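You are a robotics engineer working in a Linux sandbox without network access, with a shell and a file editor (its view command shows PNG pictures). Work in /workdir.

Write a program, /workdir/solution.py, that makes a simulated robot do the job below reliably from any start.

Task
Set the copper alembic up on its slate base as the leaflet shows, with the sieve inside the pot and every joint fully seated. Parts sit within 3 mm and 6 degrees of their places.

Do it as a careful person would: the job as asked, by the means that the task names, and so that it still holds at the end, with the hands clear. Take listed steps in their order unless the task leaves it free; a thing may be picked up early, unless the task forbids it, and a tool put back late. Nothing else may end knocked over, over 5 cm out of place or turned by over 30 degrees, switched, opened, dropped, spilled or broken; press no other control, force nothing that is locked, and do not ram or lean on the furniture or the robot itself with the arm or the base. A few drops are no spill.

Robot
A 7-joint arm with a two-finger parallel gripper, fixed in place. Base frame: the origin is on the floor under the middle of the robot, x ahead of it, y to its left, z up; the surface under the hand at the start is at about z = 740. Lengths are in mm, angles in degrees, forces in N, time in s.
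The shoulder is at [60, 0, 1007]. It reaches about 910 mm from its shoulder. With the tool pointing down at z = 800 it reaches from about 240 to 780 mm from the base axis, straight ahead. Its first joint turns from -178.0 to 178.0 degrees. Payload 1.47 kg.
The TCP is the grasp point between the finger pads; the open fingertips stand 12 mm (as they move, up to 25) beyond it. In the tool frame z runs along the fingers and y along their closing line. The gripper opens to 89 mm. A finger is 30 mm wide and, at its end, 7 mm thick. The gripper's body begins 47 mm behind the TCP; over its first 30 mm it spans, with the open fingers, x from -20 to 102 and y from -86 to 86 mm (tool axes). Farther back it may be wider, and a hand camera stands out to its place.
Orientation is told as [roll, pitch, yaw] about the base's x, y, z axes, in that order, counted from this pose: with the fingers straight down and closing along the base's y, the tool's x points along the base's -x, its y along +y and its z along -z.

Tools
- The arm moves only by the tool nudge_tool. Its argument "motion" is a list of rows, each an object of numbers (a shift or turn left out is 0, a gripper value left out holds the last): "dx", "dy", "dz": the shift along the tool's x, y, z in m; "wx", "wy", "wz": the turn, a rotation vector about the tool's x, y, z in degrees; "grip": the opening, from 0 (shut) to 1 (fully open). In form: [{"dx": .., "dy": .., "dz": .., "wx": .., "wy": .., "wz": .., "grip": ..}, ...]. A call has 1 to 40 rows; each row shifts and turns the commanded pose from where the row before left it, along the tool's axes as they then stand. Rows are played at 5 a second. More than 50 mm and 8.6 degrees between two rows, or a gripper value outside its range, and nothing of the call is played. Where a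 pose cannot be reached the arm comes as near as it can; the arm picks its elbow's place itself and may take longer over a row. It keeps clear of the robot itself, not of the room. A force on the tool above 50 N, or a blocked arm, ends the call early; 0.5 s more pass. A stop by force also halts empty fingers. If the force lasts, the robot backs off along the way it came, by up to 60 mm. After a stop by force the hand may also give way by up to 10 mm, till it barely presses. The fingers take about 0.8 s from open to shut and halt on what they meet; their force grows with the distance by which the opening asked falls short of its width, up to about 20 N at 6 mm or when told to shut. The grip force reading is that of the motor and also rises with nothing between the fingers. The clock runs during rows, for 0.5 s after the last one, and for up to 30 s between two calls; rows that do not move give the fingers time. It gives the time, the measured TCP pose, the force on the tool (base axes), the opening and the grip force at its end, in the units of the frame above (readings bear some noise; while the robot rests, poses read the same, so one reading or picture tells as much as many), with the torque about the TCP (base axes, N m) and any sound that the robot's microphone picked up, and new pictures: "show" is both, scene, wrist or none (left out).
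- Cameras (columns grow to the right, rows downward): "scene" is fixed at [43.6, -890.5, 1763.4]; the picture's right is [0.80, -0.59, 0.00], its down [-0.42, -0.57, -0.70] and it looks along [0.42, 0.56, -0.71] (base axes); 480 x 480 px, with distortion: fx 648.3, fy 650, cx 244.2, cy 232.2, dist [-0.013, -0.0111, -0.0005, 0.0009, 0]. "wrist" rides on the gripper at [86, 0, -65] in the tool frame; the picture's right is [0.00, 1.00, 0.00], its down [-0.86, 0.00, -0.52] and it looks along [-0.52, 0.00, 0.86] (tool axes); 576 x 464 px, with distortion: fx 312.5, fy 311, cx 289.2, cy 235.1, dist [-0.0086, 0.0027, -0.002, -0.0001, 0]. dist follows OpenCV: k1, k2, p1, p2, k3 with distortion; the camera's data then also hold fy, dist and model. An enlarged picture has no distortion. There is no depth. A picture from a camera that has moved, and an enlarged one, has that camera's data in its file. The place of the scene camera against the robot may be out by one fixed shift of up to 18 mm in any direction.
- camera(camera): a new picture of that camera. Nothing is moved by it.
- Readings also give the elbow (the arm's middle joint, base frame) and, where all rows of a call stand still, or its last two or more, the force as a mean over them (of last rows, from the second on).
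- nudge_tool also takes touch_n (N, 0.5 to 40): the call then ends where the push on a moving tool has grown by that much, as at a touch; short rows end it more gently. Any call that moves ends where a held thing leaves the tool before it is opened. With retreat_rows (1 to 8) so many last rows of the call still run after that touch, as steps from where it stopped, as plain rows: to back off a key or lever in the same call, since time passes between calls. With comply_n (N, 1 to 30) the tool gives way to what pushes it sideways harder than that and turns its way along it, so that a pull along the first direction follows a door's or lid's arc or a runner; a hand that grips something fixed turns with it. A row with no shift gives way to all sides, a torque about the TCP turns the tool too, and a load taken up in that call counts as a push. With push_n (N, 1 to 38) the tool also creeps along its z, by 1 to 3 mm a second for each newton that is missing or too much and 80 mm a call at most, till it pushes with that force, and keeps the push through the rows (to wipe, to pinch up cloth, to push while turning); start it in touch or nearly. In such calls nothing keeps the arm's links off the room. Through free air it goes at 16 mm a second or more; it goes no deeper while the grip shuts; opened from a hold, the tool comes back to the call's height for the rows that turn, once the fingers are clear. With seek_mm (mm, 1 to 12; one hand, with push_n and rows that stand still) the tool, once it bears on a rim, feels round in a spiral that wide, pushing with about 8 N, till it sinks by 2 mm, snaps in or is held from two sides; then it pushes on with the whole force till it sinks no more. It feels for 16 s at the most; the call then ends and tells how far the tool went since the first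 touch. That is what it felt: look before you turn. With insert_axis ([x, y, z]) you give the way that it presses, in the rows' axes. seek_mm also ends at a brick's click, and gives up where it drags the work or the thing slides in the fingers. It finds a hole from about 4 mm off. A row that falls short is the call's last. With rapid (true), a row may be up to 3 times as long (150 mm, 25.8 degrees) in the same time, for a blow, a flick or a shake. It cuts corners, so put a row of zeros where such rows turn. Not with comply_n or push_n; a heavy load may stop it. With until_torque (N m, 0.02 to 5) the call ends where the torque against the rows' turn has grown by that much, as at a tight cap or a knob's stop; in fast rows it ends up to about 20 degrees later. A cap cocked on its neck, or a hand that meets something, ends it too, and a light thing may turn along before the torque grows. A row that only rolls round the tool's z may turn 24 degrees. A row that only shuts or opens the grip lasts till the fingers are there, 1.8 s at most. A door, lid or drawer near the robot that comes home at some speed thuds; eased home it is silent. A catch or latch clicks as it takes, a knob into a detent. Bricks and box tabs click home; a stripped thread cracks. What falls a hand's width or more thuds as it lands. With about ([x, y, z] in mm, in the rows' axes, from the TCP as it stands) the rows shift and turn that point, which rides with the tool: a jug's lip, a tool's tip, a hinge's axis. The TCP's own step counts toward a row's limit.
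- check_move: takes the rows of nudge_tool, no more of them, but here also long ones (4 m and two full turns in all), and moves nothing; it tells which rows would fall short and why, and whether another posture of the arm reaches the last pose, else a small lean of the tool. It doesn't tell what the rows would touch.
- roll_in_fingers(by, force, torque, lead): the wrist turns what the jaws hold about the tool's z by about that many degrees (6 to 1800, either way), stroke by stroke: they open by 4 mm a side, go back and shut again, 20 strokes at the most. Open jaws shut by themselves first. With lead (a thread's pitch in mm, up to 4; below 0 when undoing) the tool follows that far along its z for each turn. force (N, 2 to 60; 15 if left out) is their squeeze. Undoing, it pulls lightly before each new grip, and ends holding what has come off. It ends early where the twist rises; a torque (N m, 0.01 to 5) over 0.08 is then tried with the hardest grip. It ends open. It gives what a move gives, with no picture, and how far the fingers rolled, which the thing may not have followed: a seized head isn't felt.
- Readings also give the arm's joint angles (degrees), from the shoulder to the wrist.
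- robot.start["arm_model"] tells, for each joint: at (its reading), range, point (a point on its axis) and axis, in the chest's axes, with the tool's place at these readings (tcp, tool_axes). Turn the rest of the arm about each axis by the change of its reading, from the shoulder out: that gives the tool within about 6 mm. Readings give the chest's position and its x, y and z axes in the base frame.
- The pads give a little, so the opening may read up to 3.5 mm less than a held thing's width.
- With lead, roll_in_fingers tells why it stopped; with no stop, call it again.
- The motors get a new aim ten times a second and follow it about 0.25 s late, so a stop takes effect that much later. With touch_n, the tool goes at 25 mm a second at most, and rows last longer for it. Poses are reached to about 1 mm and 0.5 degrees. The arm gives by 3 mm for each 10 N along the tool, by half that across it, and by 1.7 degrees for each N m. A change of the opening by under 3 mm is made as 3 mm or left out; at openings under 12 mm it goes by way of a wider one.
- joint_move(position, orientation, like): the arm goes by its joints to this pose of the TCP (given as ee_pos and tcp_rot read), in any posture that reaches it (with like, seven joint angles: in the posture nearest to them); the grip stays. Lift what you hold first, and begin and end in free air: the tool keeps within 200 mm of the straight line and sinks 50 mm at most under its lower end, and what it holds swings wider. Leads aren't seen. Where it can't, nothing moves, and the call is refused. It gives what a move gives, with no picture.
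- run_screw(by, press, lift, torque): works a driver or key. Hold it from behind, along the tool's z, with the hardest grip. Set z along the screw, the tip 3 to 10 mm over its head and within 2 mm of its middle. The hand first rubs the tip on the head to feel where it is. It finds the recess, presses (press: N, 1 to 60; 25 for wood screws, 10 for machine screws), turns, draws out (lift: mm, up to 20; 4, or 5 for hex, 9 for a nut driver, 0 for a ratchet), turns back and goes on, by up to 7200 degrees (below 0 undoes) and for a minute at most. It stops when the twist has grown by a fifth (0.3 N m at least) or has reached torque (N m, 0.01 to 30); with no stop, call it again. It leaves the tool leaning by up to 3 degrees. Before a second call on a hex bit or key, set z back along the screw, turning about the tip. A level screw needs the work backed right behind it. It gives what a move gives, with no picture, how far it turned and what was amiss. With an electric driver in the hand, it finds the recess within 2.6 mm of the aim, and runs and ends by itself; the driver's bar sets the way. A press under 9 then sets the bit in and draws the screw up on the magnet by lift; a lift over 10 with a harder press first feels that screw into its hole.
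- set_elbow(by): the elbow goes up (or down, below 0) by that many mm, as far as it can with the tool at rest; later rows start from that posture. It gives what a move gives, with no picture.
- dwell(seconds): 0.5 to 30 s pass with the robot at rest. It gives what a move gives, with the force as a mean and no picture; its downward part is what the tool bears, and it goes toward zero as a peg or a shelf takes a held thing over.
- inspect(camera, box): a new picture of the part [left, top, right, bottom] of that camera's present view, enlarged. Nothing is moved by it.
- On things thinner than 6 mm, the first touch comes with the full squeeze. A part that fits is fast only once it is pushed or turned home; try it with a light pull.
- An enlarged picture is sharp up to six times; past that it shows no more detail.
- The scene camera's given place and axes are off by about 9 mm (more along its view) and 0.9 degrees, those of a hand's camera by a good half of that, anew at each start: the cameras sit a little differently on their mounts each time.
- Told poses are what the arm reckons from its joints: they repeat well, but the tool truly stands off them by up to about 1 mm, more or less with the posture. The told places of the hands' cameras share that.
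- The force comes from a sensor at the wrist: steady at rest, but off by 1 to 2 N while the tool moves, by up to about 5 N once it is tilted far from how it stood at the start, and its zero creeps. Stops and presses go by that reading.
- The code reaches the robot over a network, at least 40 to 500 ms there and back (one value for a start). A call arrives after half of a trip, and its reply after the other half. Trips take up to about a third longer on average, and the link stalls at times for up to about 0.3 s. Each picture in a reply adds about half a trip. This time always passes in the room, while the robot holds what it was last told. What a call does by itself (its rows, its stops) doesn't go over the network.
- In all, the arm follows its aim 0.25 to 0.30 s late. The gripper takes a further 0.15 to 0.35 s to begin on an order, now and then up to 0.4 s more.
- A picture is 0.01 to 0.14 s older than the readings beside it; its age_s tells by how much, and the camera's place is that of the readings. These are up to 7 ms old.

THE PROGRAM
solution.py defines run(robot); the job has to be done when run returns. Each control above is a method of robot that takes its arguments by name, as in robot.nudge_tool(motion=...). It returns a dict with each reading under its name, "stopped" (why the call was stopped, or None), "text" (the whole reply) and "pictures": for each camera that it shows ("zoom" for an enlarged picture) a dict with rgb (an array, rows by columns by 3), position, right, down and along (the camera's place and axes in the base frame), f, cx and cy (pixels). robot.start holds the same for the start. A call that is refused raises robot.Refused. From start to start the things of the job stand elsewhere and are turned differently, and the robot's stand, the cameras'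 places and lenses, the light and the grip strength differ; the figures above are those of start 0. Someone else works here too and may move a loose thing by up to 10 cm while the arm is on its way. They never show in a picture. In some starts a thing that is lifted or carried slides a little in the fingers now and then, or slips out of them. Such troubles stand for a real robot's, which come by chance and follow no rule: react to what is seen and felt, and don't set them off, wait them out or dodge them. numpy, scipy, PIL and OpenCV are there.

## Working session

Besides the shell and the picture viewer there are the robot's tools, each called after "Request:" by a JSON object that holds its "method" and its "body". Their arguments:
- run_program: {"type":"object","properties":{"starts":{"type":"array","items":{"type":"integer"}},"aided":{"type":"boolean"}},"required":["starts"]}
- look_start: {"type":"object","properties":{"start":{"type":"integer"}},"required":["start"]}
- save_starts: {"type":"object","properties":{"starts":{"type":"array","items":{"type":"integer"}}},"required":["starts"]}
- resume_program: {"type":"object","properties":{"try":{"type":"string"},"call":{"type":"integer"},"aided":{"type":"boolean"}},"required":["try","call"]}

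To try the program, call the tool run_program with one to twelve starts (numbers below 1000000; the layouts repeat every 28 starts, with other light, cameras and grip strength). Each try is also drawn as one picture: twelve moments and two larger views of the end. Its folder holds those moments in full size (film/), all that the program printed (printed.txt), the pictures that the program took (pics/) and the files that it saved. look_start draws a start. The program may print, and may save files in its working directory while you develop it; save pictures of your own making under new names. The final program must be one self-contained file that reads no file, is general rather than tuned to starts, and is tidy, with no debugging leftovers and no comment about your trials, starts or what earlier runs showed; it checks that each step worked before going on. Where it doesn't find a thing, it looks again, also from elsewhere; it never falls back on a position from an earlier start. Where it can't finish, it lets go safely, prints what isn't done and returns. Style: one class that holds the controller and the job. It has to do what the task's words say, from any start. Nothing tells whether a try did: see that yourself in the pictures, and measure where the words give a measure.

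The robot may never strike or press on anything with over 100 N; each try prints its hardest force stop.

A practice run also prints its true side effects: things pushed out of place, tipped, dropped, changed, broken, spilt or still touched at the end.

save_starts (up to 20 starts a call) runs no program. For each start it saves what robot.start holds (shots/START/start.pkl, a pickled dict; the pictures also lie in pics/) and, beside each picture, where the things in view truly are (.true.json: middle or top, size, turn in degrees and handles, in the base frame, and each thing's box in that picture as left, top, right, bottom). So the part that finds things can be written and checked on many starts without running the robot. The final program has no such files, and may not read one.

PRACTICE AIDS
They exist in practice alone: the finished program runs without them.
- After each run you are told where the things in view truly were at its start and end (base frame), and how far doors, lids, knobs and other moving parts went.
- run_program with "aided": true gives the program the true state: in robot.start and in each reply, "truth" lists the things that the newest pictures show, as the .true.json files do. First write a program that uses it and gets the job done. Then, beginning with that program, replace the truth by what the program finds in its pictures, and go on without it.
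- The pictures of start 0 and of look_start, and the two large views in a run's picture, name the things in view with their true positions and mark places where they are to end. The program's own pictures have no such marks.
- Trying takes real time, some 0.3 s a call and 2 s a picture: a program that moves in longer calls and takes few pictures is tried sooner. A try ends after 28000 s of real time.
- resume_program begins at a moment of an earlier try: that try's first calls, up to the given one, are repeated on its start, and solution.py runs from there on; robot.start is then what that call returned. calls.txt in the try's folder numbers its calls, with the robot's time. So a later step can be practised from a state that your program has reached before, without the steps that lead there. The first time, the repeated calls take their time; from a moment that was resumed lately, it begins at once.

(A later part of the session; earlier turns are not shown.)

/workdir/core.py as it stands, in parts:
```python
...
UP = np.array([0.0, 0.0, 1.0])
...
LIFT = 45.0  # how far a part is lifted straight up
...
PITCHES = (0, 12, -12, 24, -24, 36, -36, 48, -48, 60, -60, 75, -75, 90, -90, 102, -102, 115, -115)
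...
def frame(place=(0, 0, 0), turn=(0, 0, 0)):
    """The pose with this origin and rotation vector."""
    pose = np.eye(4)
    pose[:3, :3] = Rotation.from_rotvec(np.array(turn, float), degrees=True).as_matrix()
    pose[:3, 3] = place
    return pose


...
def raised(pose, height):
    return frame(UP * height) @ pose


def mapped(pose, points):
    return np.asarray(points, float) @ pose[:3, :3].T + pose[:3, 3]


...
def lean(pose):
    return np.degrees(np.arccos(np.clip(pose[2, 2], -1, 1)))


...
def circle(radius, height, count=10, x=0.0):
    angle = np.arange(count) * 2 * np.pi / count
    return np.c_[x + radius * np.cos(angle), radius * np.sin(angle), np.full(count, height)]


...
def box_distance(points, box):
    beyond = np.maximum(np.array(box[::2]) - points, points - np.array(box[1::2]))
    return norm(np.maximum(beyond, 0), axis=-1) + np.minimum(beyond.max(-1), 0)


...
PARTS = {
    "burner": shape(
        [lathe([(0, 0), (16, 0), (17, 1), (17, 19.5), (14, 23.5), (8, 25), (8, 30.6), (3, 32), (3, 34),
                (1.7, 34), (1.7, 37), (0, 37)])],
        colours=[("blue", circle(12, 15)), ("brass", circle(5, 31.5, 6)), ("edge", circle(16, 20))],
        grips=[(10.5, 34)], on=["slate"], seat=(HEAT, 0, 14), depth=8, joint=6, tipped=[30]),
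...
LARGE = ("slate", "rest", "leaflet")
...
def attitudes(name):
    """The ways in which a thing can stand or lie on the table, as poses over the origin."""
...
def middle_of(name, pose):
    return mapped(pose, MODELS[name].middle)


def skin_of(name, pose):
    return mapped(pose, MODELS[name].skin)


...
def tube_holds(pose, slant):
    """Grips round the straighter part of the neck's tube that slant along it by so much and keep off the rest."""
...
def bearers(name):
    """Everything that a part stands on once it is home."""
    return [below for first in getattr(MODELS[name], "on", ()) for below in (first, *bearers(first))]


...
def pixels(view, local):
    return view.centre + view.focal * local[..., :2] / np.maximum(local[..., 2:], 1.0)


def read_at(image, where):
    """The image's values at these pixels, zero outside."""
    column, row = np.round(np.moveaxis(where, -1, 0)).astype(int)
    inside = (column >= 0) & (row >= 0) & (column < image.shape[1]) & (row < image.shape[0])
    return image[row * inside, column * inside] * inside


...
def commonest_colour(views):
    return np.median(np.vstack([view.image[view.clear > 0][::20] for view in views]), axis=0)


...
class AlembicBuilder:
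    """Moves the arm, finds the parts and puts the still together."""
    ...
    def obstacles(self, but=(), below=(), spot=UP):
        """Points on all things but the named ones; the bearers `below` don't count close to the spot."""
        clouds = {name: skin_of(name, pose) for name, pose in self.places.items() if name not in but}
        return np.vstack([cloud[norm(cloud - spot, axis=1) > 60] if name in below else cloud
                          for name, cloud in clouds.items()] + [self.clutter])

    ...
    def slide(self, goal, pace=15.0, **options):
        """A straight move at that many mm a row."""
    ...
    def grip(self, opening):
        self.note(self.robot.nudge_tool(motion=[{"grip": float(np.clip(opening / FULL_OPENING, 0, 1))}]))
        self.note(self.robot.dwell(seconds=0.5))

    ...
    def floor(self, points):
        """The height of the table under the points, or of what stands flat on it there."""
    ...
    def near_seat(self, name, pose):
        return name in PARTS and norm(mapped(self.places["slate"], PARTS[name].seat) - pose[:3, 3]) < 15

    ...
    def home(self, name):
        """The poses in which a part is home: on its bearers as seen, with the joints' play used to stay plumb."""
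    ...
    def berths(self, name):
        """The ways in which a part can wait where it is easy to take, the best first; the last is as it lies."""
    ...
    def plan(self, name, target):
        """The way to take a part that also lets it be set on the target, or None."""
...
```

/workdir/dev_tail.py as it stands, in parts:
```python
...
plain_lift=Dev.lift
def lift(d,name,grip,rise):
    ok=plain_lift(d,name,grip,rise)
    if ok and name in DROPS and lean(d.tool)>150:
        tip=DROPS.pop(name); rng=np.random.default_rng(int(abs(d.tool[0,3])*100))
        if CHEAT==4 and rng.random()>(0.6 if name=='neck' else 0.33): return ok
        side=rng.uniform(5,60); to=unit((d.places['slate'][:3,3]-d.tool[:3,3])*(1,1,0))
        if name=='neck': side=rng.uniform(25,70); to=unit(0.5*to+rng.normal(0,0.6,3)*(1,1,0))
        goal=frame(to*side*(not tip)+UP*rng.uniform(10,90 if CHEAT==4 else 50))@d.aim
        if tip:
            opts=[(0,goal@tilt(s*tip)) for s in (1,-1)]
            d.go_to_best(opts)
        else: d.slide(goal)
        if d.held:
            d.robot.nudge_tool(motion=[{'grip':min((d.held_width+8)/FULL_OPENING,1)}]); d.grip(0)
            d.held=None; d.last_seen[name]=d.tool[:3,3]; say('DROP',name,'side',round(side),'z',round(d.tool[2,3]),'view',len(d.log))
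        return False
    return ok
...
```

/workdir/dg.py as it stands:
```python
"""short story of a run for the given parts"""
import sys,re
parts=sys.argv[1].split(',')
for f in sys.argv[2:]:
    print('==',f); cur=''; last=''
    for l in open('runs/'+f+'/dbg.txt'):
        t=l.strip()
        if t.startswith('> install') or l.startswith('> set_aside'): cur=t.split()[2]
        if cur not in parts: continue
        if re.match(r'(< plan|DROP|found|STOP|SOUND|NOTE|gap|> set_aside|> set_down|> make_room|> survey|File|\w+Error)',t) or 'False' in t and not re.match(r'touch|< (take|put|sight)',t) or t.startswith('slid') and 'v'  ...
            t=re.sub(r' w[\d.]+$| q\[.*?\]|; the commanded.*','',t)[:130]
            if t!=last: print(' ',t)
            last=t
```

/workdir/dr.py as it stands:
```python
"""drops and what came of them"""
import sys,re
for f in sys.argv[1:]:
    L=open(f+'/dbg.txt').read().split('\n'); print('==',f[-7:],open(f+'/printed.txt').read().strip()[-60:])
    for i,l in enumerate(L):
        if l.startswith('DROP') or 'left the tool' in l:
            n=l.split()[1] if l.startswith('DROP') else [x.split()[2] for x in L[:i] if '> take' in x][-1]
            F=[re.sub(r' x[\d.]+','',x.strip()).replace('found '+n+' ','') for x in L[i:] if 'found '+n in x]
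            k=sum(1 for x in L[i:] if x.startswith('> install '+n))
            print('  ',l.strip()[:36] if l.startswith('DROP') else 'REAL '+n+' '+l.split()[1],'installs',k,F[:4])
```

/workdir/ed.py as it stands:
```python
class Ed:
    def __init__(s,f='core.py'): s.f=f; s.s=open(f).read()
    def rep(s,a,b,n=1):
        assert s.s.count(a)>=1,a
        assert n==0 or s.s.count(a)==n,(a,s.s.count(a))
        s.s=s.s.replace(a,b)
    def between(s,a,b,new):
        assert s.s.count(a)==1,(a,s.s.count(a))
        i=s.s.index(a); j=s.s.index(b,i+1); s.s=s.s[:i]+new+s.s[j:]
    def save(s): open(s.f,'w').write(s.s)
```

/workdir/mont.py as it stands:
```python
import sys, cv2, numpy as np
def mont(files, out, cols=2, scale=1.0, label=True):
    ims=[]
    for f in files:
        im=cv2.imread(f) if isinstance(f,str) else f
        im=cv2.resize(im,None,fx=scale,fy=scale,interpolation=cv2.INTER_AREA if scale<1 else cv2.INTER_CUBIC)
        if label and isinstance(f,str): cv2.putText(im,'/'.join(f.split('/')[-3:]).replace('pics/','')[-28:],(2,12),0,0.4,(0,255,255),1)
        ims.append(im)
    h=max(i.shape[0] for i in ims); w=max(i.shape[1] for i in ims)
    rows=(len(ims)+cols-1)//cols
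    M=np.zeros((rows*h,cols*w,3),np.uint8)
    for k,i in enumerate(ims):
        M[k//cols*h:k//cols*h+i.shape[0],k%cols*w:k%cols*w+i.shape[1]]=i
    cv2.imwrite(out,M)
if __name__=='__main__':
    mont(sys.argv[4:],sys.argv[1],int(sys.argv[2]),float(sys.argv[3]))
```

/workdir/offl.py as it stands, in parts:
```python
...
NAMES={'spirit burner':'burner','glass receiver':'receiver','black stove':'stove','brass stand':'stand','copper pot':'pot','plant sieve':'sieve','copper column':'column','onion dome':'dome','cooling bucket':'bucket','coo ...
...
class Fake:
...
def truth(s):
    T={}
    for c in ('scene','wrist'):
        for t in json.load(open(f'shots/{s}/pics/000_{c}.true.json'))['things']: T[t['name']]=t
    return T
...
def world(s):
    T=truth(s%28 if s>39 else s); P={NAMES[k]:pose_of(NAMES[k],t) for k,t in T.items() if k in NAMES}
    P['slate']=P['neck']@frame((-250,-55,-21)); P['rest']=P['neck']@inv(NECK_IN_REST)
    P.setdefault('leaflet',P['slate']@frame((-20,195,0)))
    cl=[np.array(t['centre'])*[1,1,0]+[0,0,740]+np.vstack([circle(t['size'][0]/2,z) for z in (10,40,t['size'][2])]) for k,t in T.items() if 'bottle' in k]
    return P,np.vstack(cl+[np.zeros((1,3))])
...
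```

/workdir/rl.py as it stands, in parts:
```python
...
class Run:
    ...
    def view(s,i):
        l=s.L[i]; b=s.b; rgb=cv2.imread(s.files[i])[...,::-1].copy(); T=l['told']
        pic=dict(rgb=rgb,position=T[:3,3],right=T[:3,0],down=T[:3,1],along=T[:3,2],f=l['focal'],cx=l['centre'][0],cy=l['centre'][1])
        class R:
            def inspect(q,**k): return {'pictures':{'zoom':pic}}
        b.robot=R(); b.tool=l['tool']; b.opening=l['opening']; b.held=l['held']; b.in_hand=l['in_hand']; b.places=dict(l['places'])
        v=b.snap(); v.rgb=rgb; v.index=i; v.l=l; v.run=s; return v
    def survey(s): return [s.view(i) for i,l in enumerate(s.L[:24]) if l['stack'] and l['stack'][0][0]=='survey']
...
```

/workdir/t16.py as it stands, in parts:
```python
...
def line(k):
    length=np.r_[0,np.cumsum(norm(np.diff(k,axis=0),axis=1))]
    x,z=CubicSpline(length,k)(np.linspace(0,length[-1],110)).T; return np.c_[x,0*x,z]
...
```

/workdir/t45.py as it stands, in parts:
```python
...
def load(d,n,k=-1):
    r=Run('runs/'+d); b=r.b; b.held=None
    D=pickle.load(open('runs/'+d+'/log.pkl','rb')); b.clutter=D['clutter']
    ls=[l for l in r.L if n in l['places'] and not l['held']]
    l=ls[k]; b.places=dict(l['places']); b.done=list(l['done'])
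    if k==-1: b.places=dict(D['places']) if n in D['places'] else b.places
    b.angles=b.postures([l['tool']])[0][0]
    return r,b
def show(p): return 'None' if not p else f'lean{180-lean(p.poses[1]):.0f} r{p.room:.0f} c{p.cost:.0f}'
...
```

View /workdir/tmp/m.png

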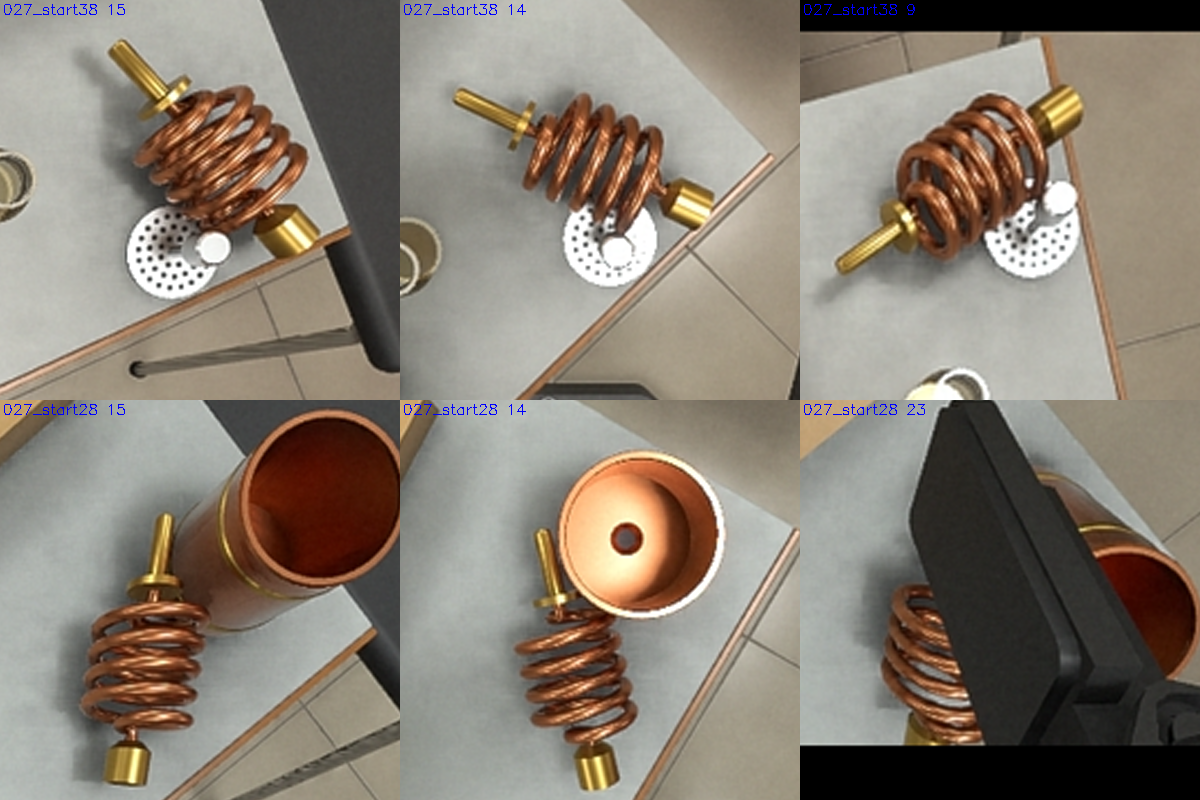

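```bash
cd /workdir && export OMP_NUM_THREADS=1 && cat > e5.py <<'EOF'
from ed import Ed
e=Ed()
# 1. way out
e.between('    def plan_taking(self, name, grips, target):','        options = []\n        for grip in grips:','''    def way_out(self, name):
        """The shifts by which a part is lifted: straight up, but first away from whatever it would brush."""
        pose = self.places[name]
        if self.near_seat(name, pose):
            return [UP * (LIFT + PARTS[name].depth)]
        skin, others = skin_of(name, pose), cKDTree(self.obstacles(but=[name]))

        def gap(shifts):
            return others.query(skin + shifts[:, None], distance_upper_bound=12)[0].min().clip(0, 10)

        climb = np.linspace(0, LIFT, 10)[:, None] * UP
        if self.floor(skin).max() > self.table or gap(climb) > 7:
            return [UP * LIFT]
        aside = max(np.vstack([circle(far, 2, 16) for far in (0, 8, 16, 24)]), key=lambda shift: (
            gap(shift + climb) + gap(np.linspace(0.2, 1, 5)[:, None] * shift) - 0.1 * norm(shift)))
        return [aside, aside + UP * LIFT]

    def plan_taking(self, name, grips, target, shifts):
        """Poses above, at and after the best of the grips, or None."""
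        pose = self.places[name]
        beneath = bearers(name) if self.near_seat(name, pose) else []
''')
e.rep('poses = [grasp @ frame((0, 0, -back)), grasp, raised(grasp, rise)]','poses = [grasp @ frame((0, 0, -back)), grasp] + [frame(shift) @ grasp for shift in shifts]')
e.rep('''                cost = 0.3 * (180 - lean(grasp)) + 30 * abs(grasp[2, 1])
                if len(target.poses) == 1:
                    poses.append(target.poses[0] @ grip.tool)
                    cost += 25 * (grip.tool[0, 0] > 0) + 0.2 * abs(grip.tool[0, 3]) + 20 * (1 - abs(grip.tool[1, 1]))
''','''                cost = 0.3 * (180 - lean(grasp)) + 30 * abs(grasp[2, 1]) + 0.2 * abs(grip.tool[0, 3]) * (name == "neck")
                if len(target.poses) == 1:
                    poses.append(target.poses[0] @ grip.tool)
                    cost += 25 * (grip.tool[0, 0] > 0) + 20 * (1 - abs(grip.tool[1, 1]))
''')
e.rep('''        best = None
        for pitch in sorted(PITCHES''','''        best, shifts = None, self.way_out(name)
        for pitch in sorted(PITCHES''')
e.rep('taking = self.plan_taking(name, self.holds(name, grips, pitch), target)','taking = self.plan_taking(name, self.holds(name, grips, pitch, target), target, shifts)')
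e.rep('return self.lift(name, grip, (plan.poses[2] - plan.poses[1])[2, 3])','return self.lift(name, grip, self.way_out(name))')
e.rep('def lift(self, name, grip, rise):','def lift(self, name, grip, shifts):')
e.rep('''        self.slide(raised(self.aim, rise), pace=6)
''','''        for goal in [frame(shift) @ self.aim for shift in shifts]:
            self.slide(goal, pace=6)
''')
# 2. retreat
e.rep('''    """Where the open hand goes from a part: up if that stands, else back, so that it is free to sink down."""
    return raised(tool, 60) if lean(seat) < 20 else tool @ frame((0, 0, -90))''','''    """Where the open hand goes from a part: up if that stands and no finger is under it, else back."""
    return raised(tool, 60) if lean(seat) < 20 and abs(tool[2, 1]) < 0.15 else tool @ frame((0, 0, -90))''')
# 3. grips along the whole tube
e.rep('''def tube_holds(pose, slant):
    """Grips round the straighter part of the neck's tube that slant along it by so much and keep off the rest."""''','''def tube_holds(pose, slant, stretch):
    """Grips round a stretch of the neck's tube that slant along it by so much and keep off the rest of the neck."""''')
e.rep('zip(line[30:71:8], np.gradient(line, axis=0)[30:71:8])','zip(line[stretch], np.gradient(line, axis=0)[stretch])')
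e.rep('''    def holds(self, name, grips, pitch):
        """The grips with this pitch that suit the way in which a part stands or lies."""''','''    def holds(self, name, grips, pitch, target):
        """The grips with this pitch that suit the way in which a part stands or lies, and where it is to go."""''')
e.rep('''            holds = tube_holds(pose, pitch) if abs(pitch) < 50 else []''','''            stretch = slice(30, 71, 8) if len(target.poses) == 1 else slice(14, 95, 8)
            holds = tube_holds(pose, pitch, stretch) if abs(pitch) < 50 else []''')
e.rep('if plan and plan.room > room + 3:','if plan and plan.room > room + 3 * (room > 0):')
# 4. leaflet
e.rep('''                if box_distance(middle, known.bounds) < 0:''','''                if (box_distance(skin_of(name, inv(place) @ pose), known.bounds) < 0).mean() > 0.5:''')
# 5. thermometer on its rim
e.rep('(9 if name == "thermometer" else 15)','(8 if name == "thermometer" else 15)')
e.rep('TRIES = 8 ','TRIES = 10 ')
e.save()
EOF
PYTHONPATH=. python3 e5.py && sed -i 's/def lift(d,name,grip,rise)/def lift(d,name,grip,rise)/' dev_tail.py && python3 -c "
from core import *
for n in PARTS: print(n,[round(lean(p)) for p in attitudes(n)])
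"
cat > t55.py <<'EOF'
import sys,time
from rl import *
for d in sys.argv[1:]:
    r=Run('runs/'+d); b=r.b; b.held=None
    b.places=dict([l['places'] for l in r.L if l['stack'] and l['stack'][0][0] in('install','take','set_aside')][0]); b.done=[]
    b.clutter=pickle.load(open('runs/'+d+'/log.pkl','rb'))['clutter']
    sl=inv(b.places['slate'])
    for n in PARTS:
        if n not in b.places: continue
        t=time.time(); w=b.way_out(n)
        if len(w)>1:
            t=time.time()-t; p=b.plan(n,b.home(n)); print(d,n,np.round(sl[:3,:3]@w[0]),f'{t:.2f}s',p and (round(p.room),round(p.cost)))
EOF
python3 t55.py 027_start{28..39} 026_start{100..111}
```

```text
burner [0, 90]
receiver [0, 180, 90, 104]
stove [0, 90, 180]
stand [0, 90, 180]
pot [0, 180, 116]
bucket [0, 180, 90]
sieve [0, 115]
coil [90]
column [0, 90, 180]
dome [0, 180, 122, 64]
neck [0, 93, 90]
thermometer [0, 57, 90, 180]
027_start28 bucket [24.  0.  2.] 0.14s (51, 0)
027_start28 coil [-24.  -0.   2.] 0.13s (35, 12)
027_start28 thermometer [ 9. 22.  2.] 0.03s None
027_start29 coil [  0. -16.   2.] 0.16s (22, 31)
027_start38 sieve [-22.  -9.   2.] 0.02s (16, 40)
027_start38 coil [24. -0.  2.] 0.13s (17, 30)Traceback (most recent call last):
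  File "/workdir/t55.py", line 4, in <module>
    r=Run('runs/'+d); b=r.b; b.held=None
  File "/workdir/rl.py", line 8, in __init__
    s.d=d; D=pickle.load(open(d+'/log.pkl','rb')); s.L=D['log']; s.b=AlembicBuilder(Fake(D['start'])); s.b.skew=D['skew']; s.end=D['places']
                         ~~~~^^^^^^^^^^^^^^^^^^^
FileNotFoundError: [Errno 2] No such file or directory: 'runs/026_start100/log.pkl'
```

```bash
cd /workdir && export OMP_NUM_THREADS=1 && cat > t56.py <<'EOF'
import sys,time
from rl import *
for a in sys.argv[1:]:
    d,n=a.split(':')
    r=Run('runs/'+d); b=r.b; b.held=None
    b.places=dict([l['places'] for l in r.L if l['stack'] and l['stack'][0][0] in('install','take','set_aside')][0]); b.done=[]
    b.clutter=pickle.load(open('runs/'+d+'/log.pkl','rb'))['clutter']
    sl=inv(b.places['slate']); S=skin_of(n,b.places[n])
    print(a,np.round(middle_of(n,sl@b.places[n])),round(lean(b.places[n])),'clutter',len(b.clutter))
    for m,c in [(m,skin_of(m,p)) for m,p in b.places.items() if m!=n]+[('clutter',b.clutter)]:
        g=min(cKDTree(c).query(S+UP*h)[0].min() for h in range(0,46,5))
        if g<20: print('  ',m,round(g))
    b.clutter=np.zeros((1,3)); p=b.plan(n,b.home(n)); print('   no clutter',b.way_out(n),p and (round(p.room),round(p.cost)))
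EOF
python3 t56.py 027_start28:thermometer 027_start29:coil; python3 dg.py thermometer 027_start28 | head -30
```

```text
027_start28:thermometer [312. 100.  17.] 0 clutter 2031
   rest 3
   neck 20
   no clutter [array([22.17310878, -9.18440238,  2.        ]), array([22.17310878, -9.18440238, 47.        ])] None
027_start29:coil [297. -57.  24.] 91 clutter 2074
   rest 5
   no clutter [array([-11.3137085, -11.3137085,   2.       ]), array([-11.3137085, -11.3137085,  47.       ])] (22, 31)
== 027_start28
  > set_aside thermometer call 79 t 129
  < plan thermometer None
  < set_aside thermometer False
  > set_aside thermometer call 118 t 220
  < plan thermometer None
  < set_aside thermometer False
  > set_aside thermometer call 151 t 279
  < plan thermometer None
  < set_aside thermometer False
  > set_aside thermometer call 189 t 348
  < plan thermometer None
  < set_aside thermometer False
  > set_aside thermometer call 230 t 425
  < plan thermometer None
  < set_aside thermometer False
  > set_aside thermometer call 266 t 489
  < plan thermometer None
  < set_aside thermometer False
  > set_aside thermometer call 300 t 550
  < plan thermometer None
  < set_aside thermometer False
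  > set_aside thermometer call 335 t 614
  < plan thermometer None
  < set_aside thermometer False
  > set_aside thermometer call 464 t 921
  < plan thermometer None
  < set_aside thermometer False
  > set_aside thermometer call 502 t 1009
  < plan thermometer None
```

```bash
cd /workdir && export OMP_NUM_THREADS=1 && for d in 027_start28 024_start56 015_start0; do echo == $d; grep -E "found thermometer|doubt thermometer|moved thermometer" runs/$d/dbg.txt | head -5; done; python3 - <<'EOF'
import pickle,numpy as np
from core import *
for d in ('027_start28','024_start56','015_start0'):
    D=pickle.load(open('runs/'+d+'/log.pkl','rb')); L=D['log']; sl=inv(D['places']['slate'])
    for i,l in enumerate(L):
        t=l['truth'].get('thermometer')
        if t: print(d,i,t['centre'],t['tilt'],np.round(mapped(sl,t['centre']))); break
EOF
```

```text
== 027_start28
   found thermometer e1 lean0/0 at [709.1, -502.2, 757.0] 
   NOTE moved thermometer call 596 [710.0, -502.0, 757.0] -> [732.0, -511.0, 757.0] tilt 90
        doubt thermometer -> m0.33 c0.54 lean87 err [-0.5, 0.5, -0.9] tilt 86.9/90
       found thermometer e1 lean87/90 at [733.6, -509.5, 756.0] 
== 024_start56
   found thermometer m0.41 x0.23 e1 lean0/0 
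== 015_start0
   found thermometer m0.43 x0.03 e1 lean0 
027_start28 0 [710.0, -502.0, 757.0] 0 [312. 100.  17.]
024_start56 0 [710.0, -502.0, 757.0] 0 [312. 101.  17.]
015_start0 0 [710.0, -502.0, 757.0] 0 [312. 100.  17.]
```

```bash
cd /workdir && export OMP_NUM_THREADS=1 && cat > t57.py <<'EOF'
import sys,time,pickle,importlib.util,numpy as np,itertools
from offl import Fake
def load(f):
    sp=importlib.util.spec_from_file_location('m',f); m=importlib.util.module_from_spec(sp); sp.loader.exec_module(m); return m
mods={f:load(f) for f in ('tmp/core_v7.py','core.py')}
for a in sys.argv[1:]:
    d,n=a.split(':'); D=pickle.load(open('runs/'+d+'/log.pkl','rb'))
    for f,m in mods.items():
      for cl in (1,0):
        b=m.AlembicBuilder(Fake(D['start'])); b.skew=D['skew']
        l=[l for l in D['log'] if l['stack'] and l['stack'][0][0] in('install','take','set_aside')][0]
        b.places=dict(l['places']); b.clutter=D['clutter'] if cl else np.zeros((1,3))
        for k in itertools.chain(*m.STEPS):
            if k==n: break
            b.places[k]=b.home(k).poses[0]
        p=b.plan(n,b.home(n)); print(a,f,cl,p and (round(p.room),round(p.cost),round(180-m.lean(p.poses[1]))))
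EOF
python3 t57.py 027_start28:thermometer 024_start56:thermometer; grep -A12 "^> install thermometer" runs/024_start56/dbg.txt | cut -c1-150 | head -20
```

```text
027_start28:thermometer tmp/core_v7.py 1 (12, 47, 48)
027_start28:thermometer tmp/core_v7.py 0 (12, 47, 48)
027_start28:thermometer core.py 1 (6, 72, 48)
027_start28:thermometer core.py 0 (6, 72, 48)
024_start56:thermometer tmp/core_v7.py 1 (12, 50, 48)
024_start56:thermometer tmp/core_v7.py 0 (12, 50, 48)
024_start56:thermometer core.py 1 (6, 74, 48)
024_start56:thermometer core.py 0 (6, 74, 48)
> install thermometer call 678 t 1619
  < plan thermometer w34 lean48 set48 r12 c48 q[-50.0, 68.0, 15.0, 55.0, 44.0, 30.0, -82.0] w88.8
  > take thermometer call 681 t 1628
       fit thermometer [168] u0.48 d [0.1, -0.6, 0.0] [0.0, 0.0, -0.0] err [-0.8, -0.2, 0.0] tilt 0.0/0
       fit thermometer [169] u0.53 d [-0.1, 0.2, 0.7] [0.1, -0.3, 0.0] err [-0.8, -0.0, 0.7] tilt 0.4/0
       fit thermometer [170] u0.44 d [-0.1, 0.2, 0.4] [-0.1, -0.3, 0.0] err [-0.9, 0.0, 0.4] tilt 0.3/0
      grip bias [0.3, -0.1, -0.5] [0.0, 0.1, 0.0] w33.1 True
  < take thermometer True w33.1
  > put thermometer call 698 t 1662
      slid [0.0, 0.0, -0.0] [0.0, 0.0, 0.0] view 172 true [-0.3, 0.7, -0.2] err [-0.5, 0.2, 0.1] tilt 0.1/0
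   joint_move 703 like [-16.7, -10.4, -3.2, 136.1, 64.7, 38.4, -97.6] got [-15.3, -10.3, -4.5, 136.1, 64.7, 37.9, -97.5]
         fit neck [173] u0.64 d [-0.9, -0.8, -0.0] [0.0, 0.0, -0.0] err [-1.1, -0.5, 0.8] tilt 0.0/0
        slid [-0.0, 0.0, -0.0] [0.0, 0.0, 0.0] view 174 true [-0.5, 0.2, -0.4] err [-0.0, -0.3, 0.1] tilt 0.2/0
```

```bash
cd /workdir && export OMP_NUM_THREADS=1 && cat > e6.py <<'EOF'
from ed import Ed
e=Ed()
e.between('    def way_out(self, name):','    def plan_taking(','''    def way_out(self, name):
        """The shifts by which a part is lifted: straight up, but first away from any loose thing it would brush."""
        if self.near_seat(name, self.places[name]):
            return [UP * (LIFT + PARTS[name].depth)]
        skin, climb = skin_of(name, self.places[name]), np.linspace(0, LIFT, 10)[:, None] * UP
        loose, everything = cKDTree(self.obstacles(but=[name, *LARGE])), cKDTree(self.obstacles(but=[name]))

        def gap(things, shifts):
            return min(things.query(skin + shifts[:, None], distance_upper_bound=10)[0].min(), 10)

        def merit(shift):
            path = np.linspace(0.2, 1, 5)[:, None] * shift
            return gap(everything, path) + gap(everything, shift + climb) - 0.2 * norm(shift)

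        if gap(loose, climb) > 7 or self.floor(skin).max() > self.table:
            return [UP * LIFT]
        aside = max(np.vstack([circle(far, 2, 16) for far in (8, 16)]), key=merit)
        return [aside, aside + UP * LIFT]

''')
e.save()
EOF
PYTHONPATH=. python3 e6.py && python3 t55.py 027_start{28..39}; python3 t57.py 027_start28:thermometer
```

```text
027_start28 bucket [16.  0.  2.] 0.06s (51, 0)
027_start28 coil [-16.  -0.   2.] 0.08s (35, 12)
027_start38 sieve [-15.  -6.   2.] 0.02s (16, 40)
027_start38 coil [16. -0.  2.] 0.06s (17, 30)
027_start28:thermometer tmp/core_v7.py 1 (12, 47, 48)
027_start28:thermometer tmp/core_v7.py 0 (12, 47, 48)
027_start28:thermometer core.py 1 (12, 47, 48)
027_start28:thermometer core.py 0 (12, 47, 48)
```

```bash
cd /workdir && export OMP_NUM_THREADS=1 && cat > t58.py <<'EOF'
import sys,time
from t45 import *
for a in sys.argv[1:]:
    d,n=a.split(':'); r,b=load(d,n); sl=inv(b.places['slate']); t=time.time()
    out=[show(b.plan(n,b.home(n)))]+[show(b.plan(n,t)) for t in b.berths(n)]
    b.clutter=np.zeros((1,3)); out2=[show(b.plan(n,t)) for t in b.berths(n)]
    print(a,np.round(middle_of(n,sl@b.places[n])),round(lean(b.places[n])),out,'| no clutter',out2,f'{time.time()-t:.0f}s',flush=True)
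EOF
python3 dr.py runs/027_start{28..39} | cut -c1-200; python3 t58.py 027_start30:neck 027_start31:neck 027_start34:neck
```

```text
== start28 Not set up: neck, thermometer
   DROP coil side 39 z 874 view 92 installs 1 ['e0 lean90/90 at [556.2, -425.1, 763.7]', 'e0 lean90/90 at [489.2, 135.7, 763.7]']
   DROP neck side 43 z 942 view 150 installs 7 ['e21 lean136/97 at [792.2, -385.9, 807.9] NOTE wrong', 'e19 lean137/97 at [791.3, -383.5, 803.7] NOTE wrong']
== start29 The alembic is set up.
   DROP coil side 54 z 868 view 112 installs 1 ['e1 lean90/90 at [633.8, -21.8, 764.2]']
   DROP neck side 31 z 934 view 153 installs 1 ['e1 lean31/31 at [674.9, 242.7, 791.2]']
   DROP thermometer side 17 z 868 view  installs 7 ['e0 lean180/180 at [836.1, 176.5, 757.0]', 'e1 lean87/90 at [277.5, 416.4, 757.0]']
== start30 Not set up: neck, thermometer
   DROP coil side 56 z 866 view 46 installs 1 ['e0 lean91/90 at [798.1, 363.2, 763.2]']
   REAL burner 219 installs 1 ['e0 lean0/0 at [280.6, 342.7, 757.0]']
   DROP neck side 41 z 923 view 159 installs 7 ['e1 lean98/97 at [669.1, 289.1, 749.1]', 'e1 lean97/97 at [669.1, 289.0, 749.0]', 'e1 lean98/97 at [669.3, 289.0, 749.1]', 'e1 lean97/97 at [669.2, 289.
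== start31 Not set up: neck, thermometer
   DROP coil side 42 z 853 view 103 installs 2 ['e1 lean90/90 at [504.6, 149.3, 764.0]', 'e0 lean91/90 at [494.3, 188.8, 763.2]']
   REAL coil 461 installs 1 ['e0 lean91/90 at [494.3, 188.8, 763.2]']
   DROP neck side 63 z 909 view 160 installs 7 ['e1 lean98/97 at [704.9, 232.5, 749.0]', 'e1 lean97/97 at [704.8, 232.5, 749.1]', 'e1 lean98/97 at [704.8, 232.6, 749.1]', 'e1 lean97/97 at [704.9, 232.
== start32 Not set up: dome, neck, thermometer
   REAL coil 357 installs 1 ['e1 lean90/90 at [623.2, -390.0, 764.1]']
   DROP neck side 27 z 933 view 133 installs 2 ['e0 lean98/97 at [699.0, -339.7, 749.3]', 'e1 lean98/97 at [495.6, 157.5, 749.1]', 'e1 lean116/115 at [622.0, -159.4, 759.0]']
   REAL neck 603 installs 1 ['e1 lean98/97 at [495.6, 157.5, 749.1]', 'e1 lean116/115 at [622.0, -159.4, 759.0]']
== start33 The alembic is set up.
   DROP coil side 15 z 849 view 100 installs 1 ['e1 lean90/90 at [571.9, 181.6, 763.9]']
   DROP neck side 40 z 930 view 141 installs 1 ['e2 lean43/42 at [687.8, 235.1, 796.2]']
   DROP thermometer side 28 z 859 view  installs 1 ['e1 lean89/90 at [579.1, 35.4, 756.7]']
== start34 Not set up: neck, thermometer
   DROP coil side 32 z 842 view 92 installs 1 ['e1 lean91/91 at [553.9, 54.0, 763.8]']
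   DROP neck side 70 z 920 view 133 installs 7 ['e0 lean98/97 at [691.3, 266.1, 749.4]', 'e0 lean98/97 at [691.3, 266.1, 749.3]', 'e3 lean110/97 at [691.1, 263.5, 760.4]']
   DROP thermometer side 11 z 849 view  installs 0 ['e1 lean55/55 at [702.6, 278.6, 751.5]']
== start35 Not set up: neck, thermometer
   DROP coil side 23 z 958 view 83 installs 1 ['e0 lean90/90 at [356.3, 196.1, 763.4]']
   DROP neck side 37 z 936 view 134 installs 7 ['e0 lean97/97 at [569.8, 395.7, 749.0]', 'e1 lean97/97 at [181.8, 518.7, 748.8]']
== start36 Not set up: thermometer
   DROP coil side 44 z 846 view 119 installs 1 ['e1 lean90/90 at [636.3, 337.8, 763.5]']
   DROP neck side 64 z 918 view 167 installs 1 ['e1 lean73/73 at [585.2, 325.1, 752.0]']
   DROP thermometer side 19 z 868 view  installs 7 ['e1 lean180/180 at [664.6, 266.9, 758.0]', 'e22 lean92/90 at [127.4, 468.0, 757.7] NOTE wrong', 'e1 lean90/90 at [143.4, 484.2, 756.8]']
== start37 Not set up: coil, column, dome, neck, thermometer
   DROP coil side 27 z 851 view 92 installs 7 []
== start38 Not set up: sieve, column, dome, neck, thermometer
   DROP coil side 15 z 850 view 83 installs 1 ['e0 lean90/90 at [585.8, 94.4, 763.4]']
== start39 Not set up: coil, column, dome, neck, thermometer
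   DROP coil side 59 z 858 view 92 installs 7 []
027_start30:neck [228. 118.   9.] 98 ['None', 'None', 'None', 'None', 'None', 'None', 'None'] | no clutter ['None', 'None', 'None', 'None', 'None', 'None'] 12s
027_start31:neck [294. 103.   9.] 97 ['None', 'None', 'None', 'None', 'None', 'None', 'None'] | no clutter ['None', 'lean1 r18 c14', 'lean1 r18 c16', 'lean12 r19 c22', 'lean12 r19 c25', 'lean1 r18 c13'] 41s
027_start34:neck [162. 114.  20.] 110 ['None', 'None', 'None', 'None', 'lean22 r12 c62', 'lean14 r20 c46', 'lean3 r16 c32'] | no clutter ['None', 'None', 'None', 'lean22 r12 c57', 'lean14 r20 c42', 'lean3 r16 c32'] 41s
```

```bash
cd /workdir && export OMP_NUM_THREADS=1 && cat > t59.py <<'EOF'
import sys
from t45 import *
ims=[]
for a in sys.argv[1:]:
    d,n=a.split(':'); r,b=load(d,n); sl=inv(b.places['slate'])
    im=np.full((400,600,3),255,np.uint8); c=middle_of(n,sl@b.places[n])
    def put(P,col):
        for p in mapped(sl,P): cv2.circle(im,(int(300+(p[0]-c[0])*1.6),int(200-(p[1]-c[1])*1.6)),1,col,-1)
    for m,p in b.places.items(): put(skin_of(m,p),(0,0,255) if m==n else (120,120,120))
    put(b.clutter,(255,0,0)); cv2.putText(im,a,(2,14),0,0.5,(0,0,0)); ims.append(im)
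    cc=middle_of(n,b.places[n]); best=None
    for i,l in enumerate(r.L):
        if i<len(r.L)-40: continue
        loc=mapped(inv(l['told']@b.skew),cc); px=l['centre']+l['focal']*loc[:2]/loc[2]
        if (px>100).all() and (px<(476,364)).all() and l['focal']<400:
            s=l['focal']/loc[2]
            if best is None or s>best[0]: best=(s,i,px)
    s,i,px=best; v=r.view(i); k=1.6/s
    ims.append(cv2.warpAffine(v.rgb[...,::-1],np.array([[k,0,300-px[0]*k],[0,k,200-px[1]*k]]),(600,400),flags=cv2.INTER_CUBIC))
    print(a,'leaflet',np.round((sl@b.places['leaflet'])[:3,3]),'robot',np.round(sl[:3,3]))
mont(ims,'tmp/m.png',2)
EOF
python3 t59.py 027_start30:neck 027_start31:neck
```

```text
027_start30:neck leaflet [-75. 221.  -0.] robot [ -40. -560. -740.]
027_start31:neck leaflet [  8. 191.  -0.] robot [ -40. -560. -740.]
```

View /workdir/tmp/m.png

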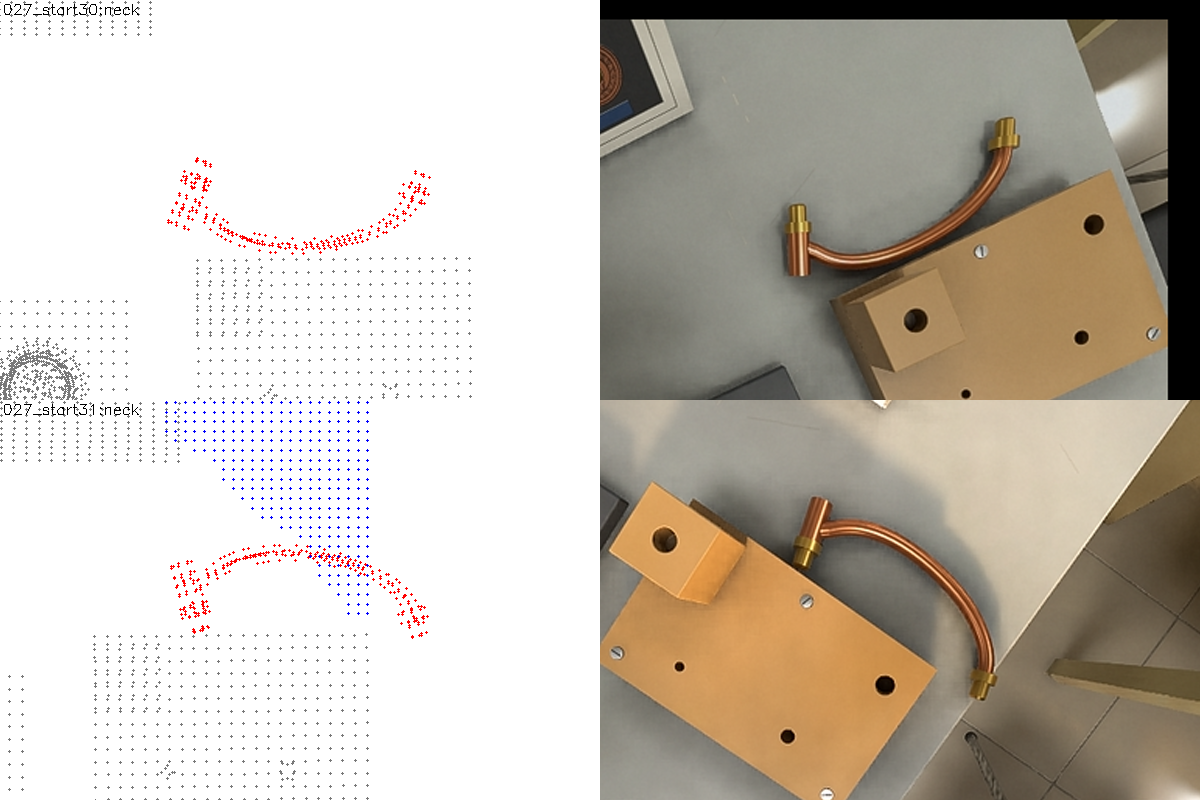

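```bash
cd /workdir && export OMP_NUM_THREADS=1 && cat > t60.py <<'EOF'
import glob,pickle,collections,cv2,numpy as np
from core import *
from offl import *
from mont import mont
C=collections.defaultdict(list)
for s in range(28):
    T=truth(s); P,_=world(s); sl=inv(P['slate'])
    for k,t in T.items():
        if k not in NAMES: C[k].append((s,np.round(mapped(sl,t['centre'])[:2]).astype(int).tolist(),t['size']))
for k,v in C.items(): print(k,len(v),v[0][2],[(a,b) for a,b,c in v][:30])
ims=[]
for d in sorted(glob.glob('runs/027_*'))+sorted(glob.glob('runs/024_*')):
    D=pickle.load(open(d+'/log.pkl','rb')); sl=inv(D['places']['slate'])
    l=[l for l in D['log'] if l['stack'] and l['stack'][0][0] in('install','take','set_aside')][0]
    im=np.full((200,300,3),255,np.uint8)
    def put(P,col):
        for p in mapped(sl,P): im[int(np.clip(110-p[1]*.3,0,199)),int(np.clip(180+p[0]*.3,0,299))]=col
    for m,p in l['places'].items(): put(skin_of(m,p),(150,150,150))
    c=D['clutter']; put(c,(255,0,0)); put(c[c[:,2]>800],(0,0,255)); cv2.putText(im,d[5:],(2,194),0,0.4,(0,0,0)); ims.append(im)
mont(ims[:24],'tmp/m.png',4)
EOF
python3 t60.py
```

```text
blue capped bottle 16 [32.0, 32.0, 73.0] [(0, [-464, -140]), (4, [-464, -140]), (5, [-463, -141]), (8, [-464, -140]), (9, [-464, -140]), (10, [-464, -140]), (12, [-464, -140]), (13, [-464, -140]), (14, [-464, -140]), (15, [-464, -140]), (16, [-464, -140]), (17, [-463, -141]), (18, [-464, -140]), (19, [-464, -140]), (23, [-463, -139]), (27, [-464, -140])]
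pink capped bottle 16 [32.0, 32.0, 73.0] [(0, [-464, -76]), (4, [-464, -76]), (5, [-464, -77]), (8, [-464, -77]), (9, [-463, -76]), (10, [-464, -77]), (12, [-464, -77]), (13, [-464, -77]), (14, [-464, -76]), (15, [-464, -77]), (16, [-463, -76]), (17, [-464, -77]), (18, [-463, -76]), (19, [-464, -77]), (23, [-463, -76]), (27, [-464, -77])]
orange capped bottle 14 [32.0, 32.0, 73.0] [(0, [-527, -140]), (4, [-527, -140]), (5, [-526, -140]), (8, [-527, -141]), (9, [-526, -140]), (10, [-527, -141]), (13, [-527, -141]), (14, [-527, -140]), (15, [-528, -140]), (16, [-526, -140]), (17, [-526, -140]), (19, [-528, -140]), (23, [-526, -140]), (27, [-528, -140])]
black capped bottle 6 [32.0, 32.0, 73.0] [(5, [-526, -77]), (8, [-527, -76]), (9, [-527, -76]), (10, [-528, -77]), (14, [-527, -76]), (23, [-526, -77])]
white capped bottle 3 [32.0, 32.0, 73.0] [(15, [-590, -140]), (17, [-590, -140]), (19, [-590, -140])]
```

View /workdir/tmp/m.png

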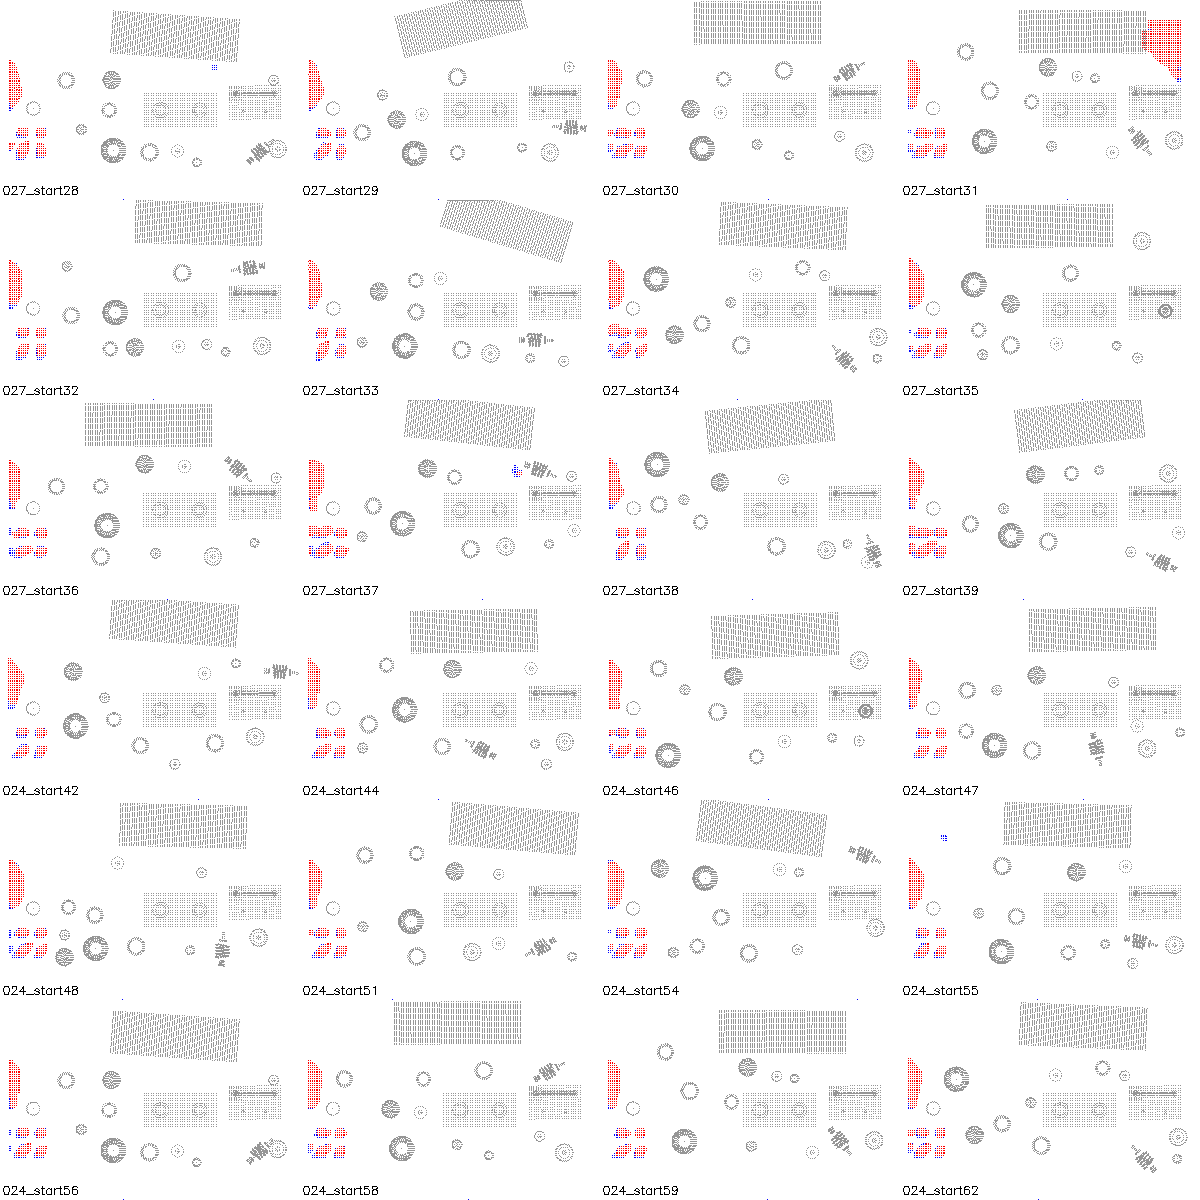

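```bash
cd /workdir && export OMP_NUM_THREADS=1 && cat > t61.py <<'EOF'
import sys
from rl import *
r=Run('runs/027_start31'); V=r.survey(); b=r.b; b.places=dict(r.end); tc=commonest_colour(V[:4]); sl=r.end['slate']
for nm,p in (('sun',(300,220,0)),('sun2',(320,150,0)),('sun3',(260,260,0)),('shade',(200,120,0)),('shade2',(0,-120,0)),('big',(-560,90,40))):
    out=[]
    for v in V:
        w=pixels(v,mapped(inv(v.told@b.skew),mapped(sl,p)))
        if read_at(v.clear,w)>0:
            t=v.image[int(w[1]),int(w[0])]-tc; out.append(np.round([t.mean(),t[0]-t[1],t[1]-t[2]],2).tolist())
    print(nm,[[round(x,2) for x in o] for o in out])
mont([v.rgb[...,::-1] for v in (V[0],V[3],V[-1],V[-5])],'tmp/m.png',2)
EOF
python3 t61.py
```

```text
sun [[0.39, 0.0, -0.01], [0.35, 0.0, -0.01], [0.38, 0.01, -0.01]]
sun2 [[0.39, 0.0, -0.0], [0.32, 0.0, -0.0], [0.36, -0.0, -0.0], [0.35, 0.01, 0.01]]
sun3 [[0.35, 0.0, -0.01], [0.34, 0.01, -0.01]]
shade [[0.2, -0.02, -0.05], [0.07, -0.03, -0.05], [0.04, 0.01, -0.04], [-0.62, 0.48, 0.34], [0.14, -0.02, -0.06], [0.14, -0.03, -0.06], [-0.2, -0.01, -0.02]]
shade2 [[0.18, -0.04, -0.06], [0.28, -0.04, -0.07], [0.13, -0.04, -0.07], [-0.07, -0.04, -0.07], [0.28, -0.04, -0.07], [0.24, -0.04, -0.07], [0.23, -0.04, -0.07], [0.11, -0.04, -0.07]]
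big [[-0.53, 0.28, 0.35], [-0.58, 0.29, 0.4]]
```

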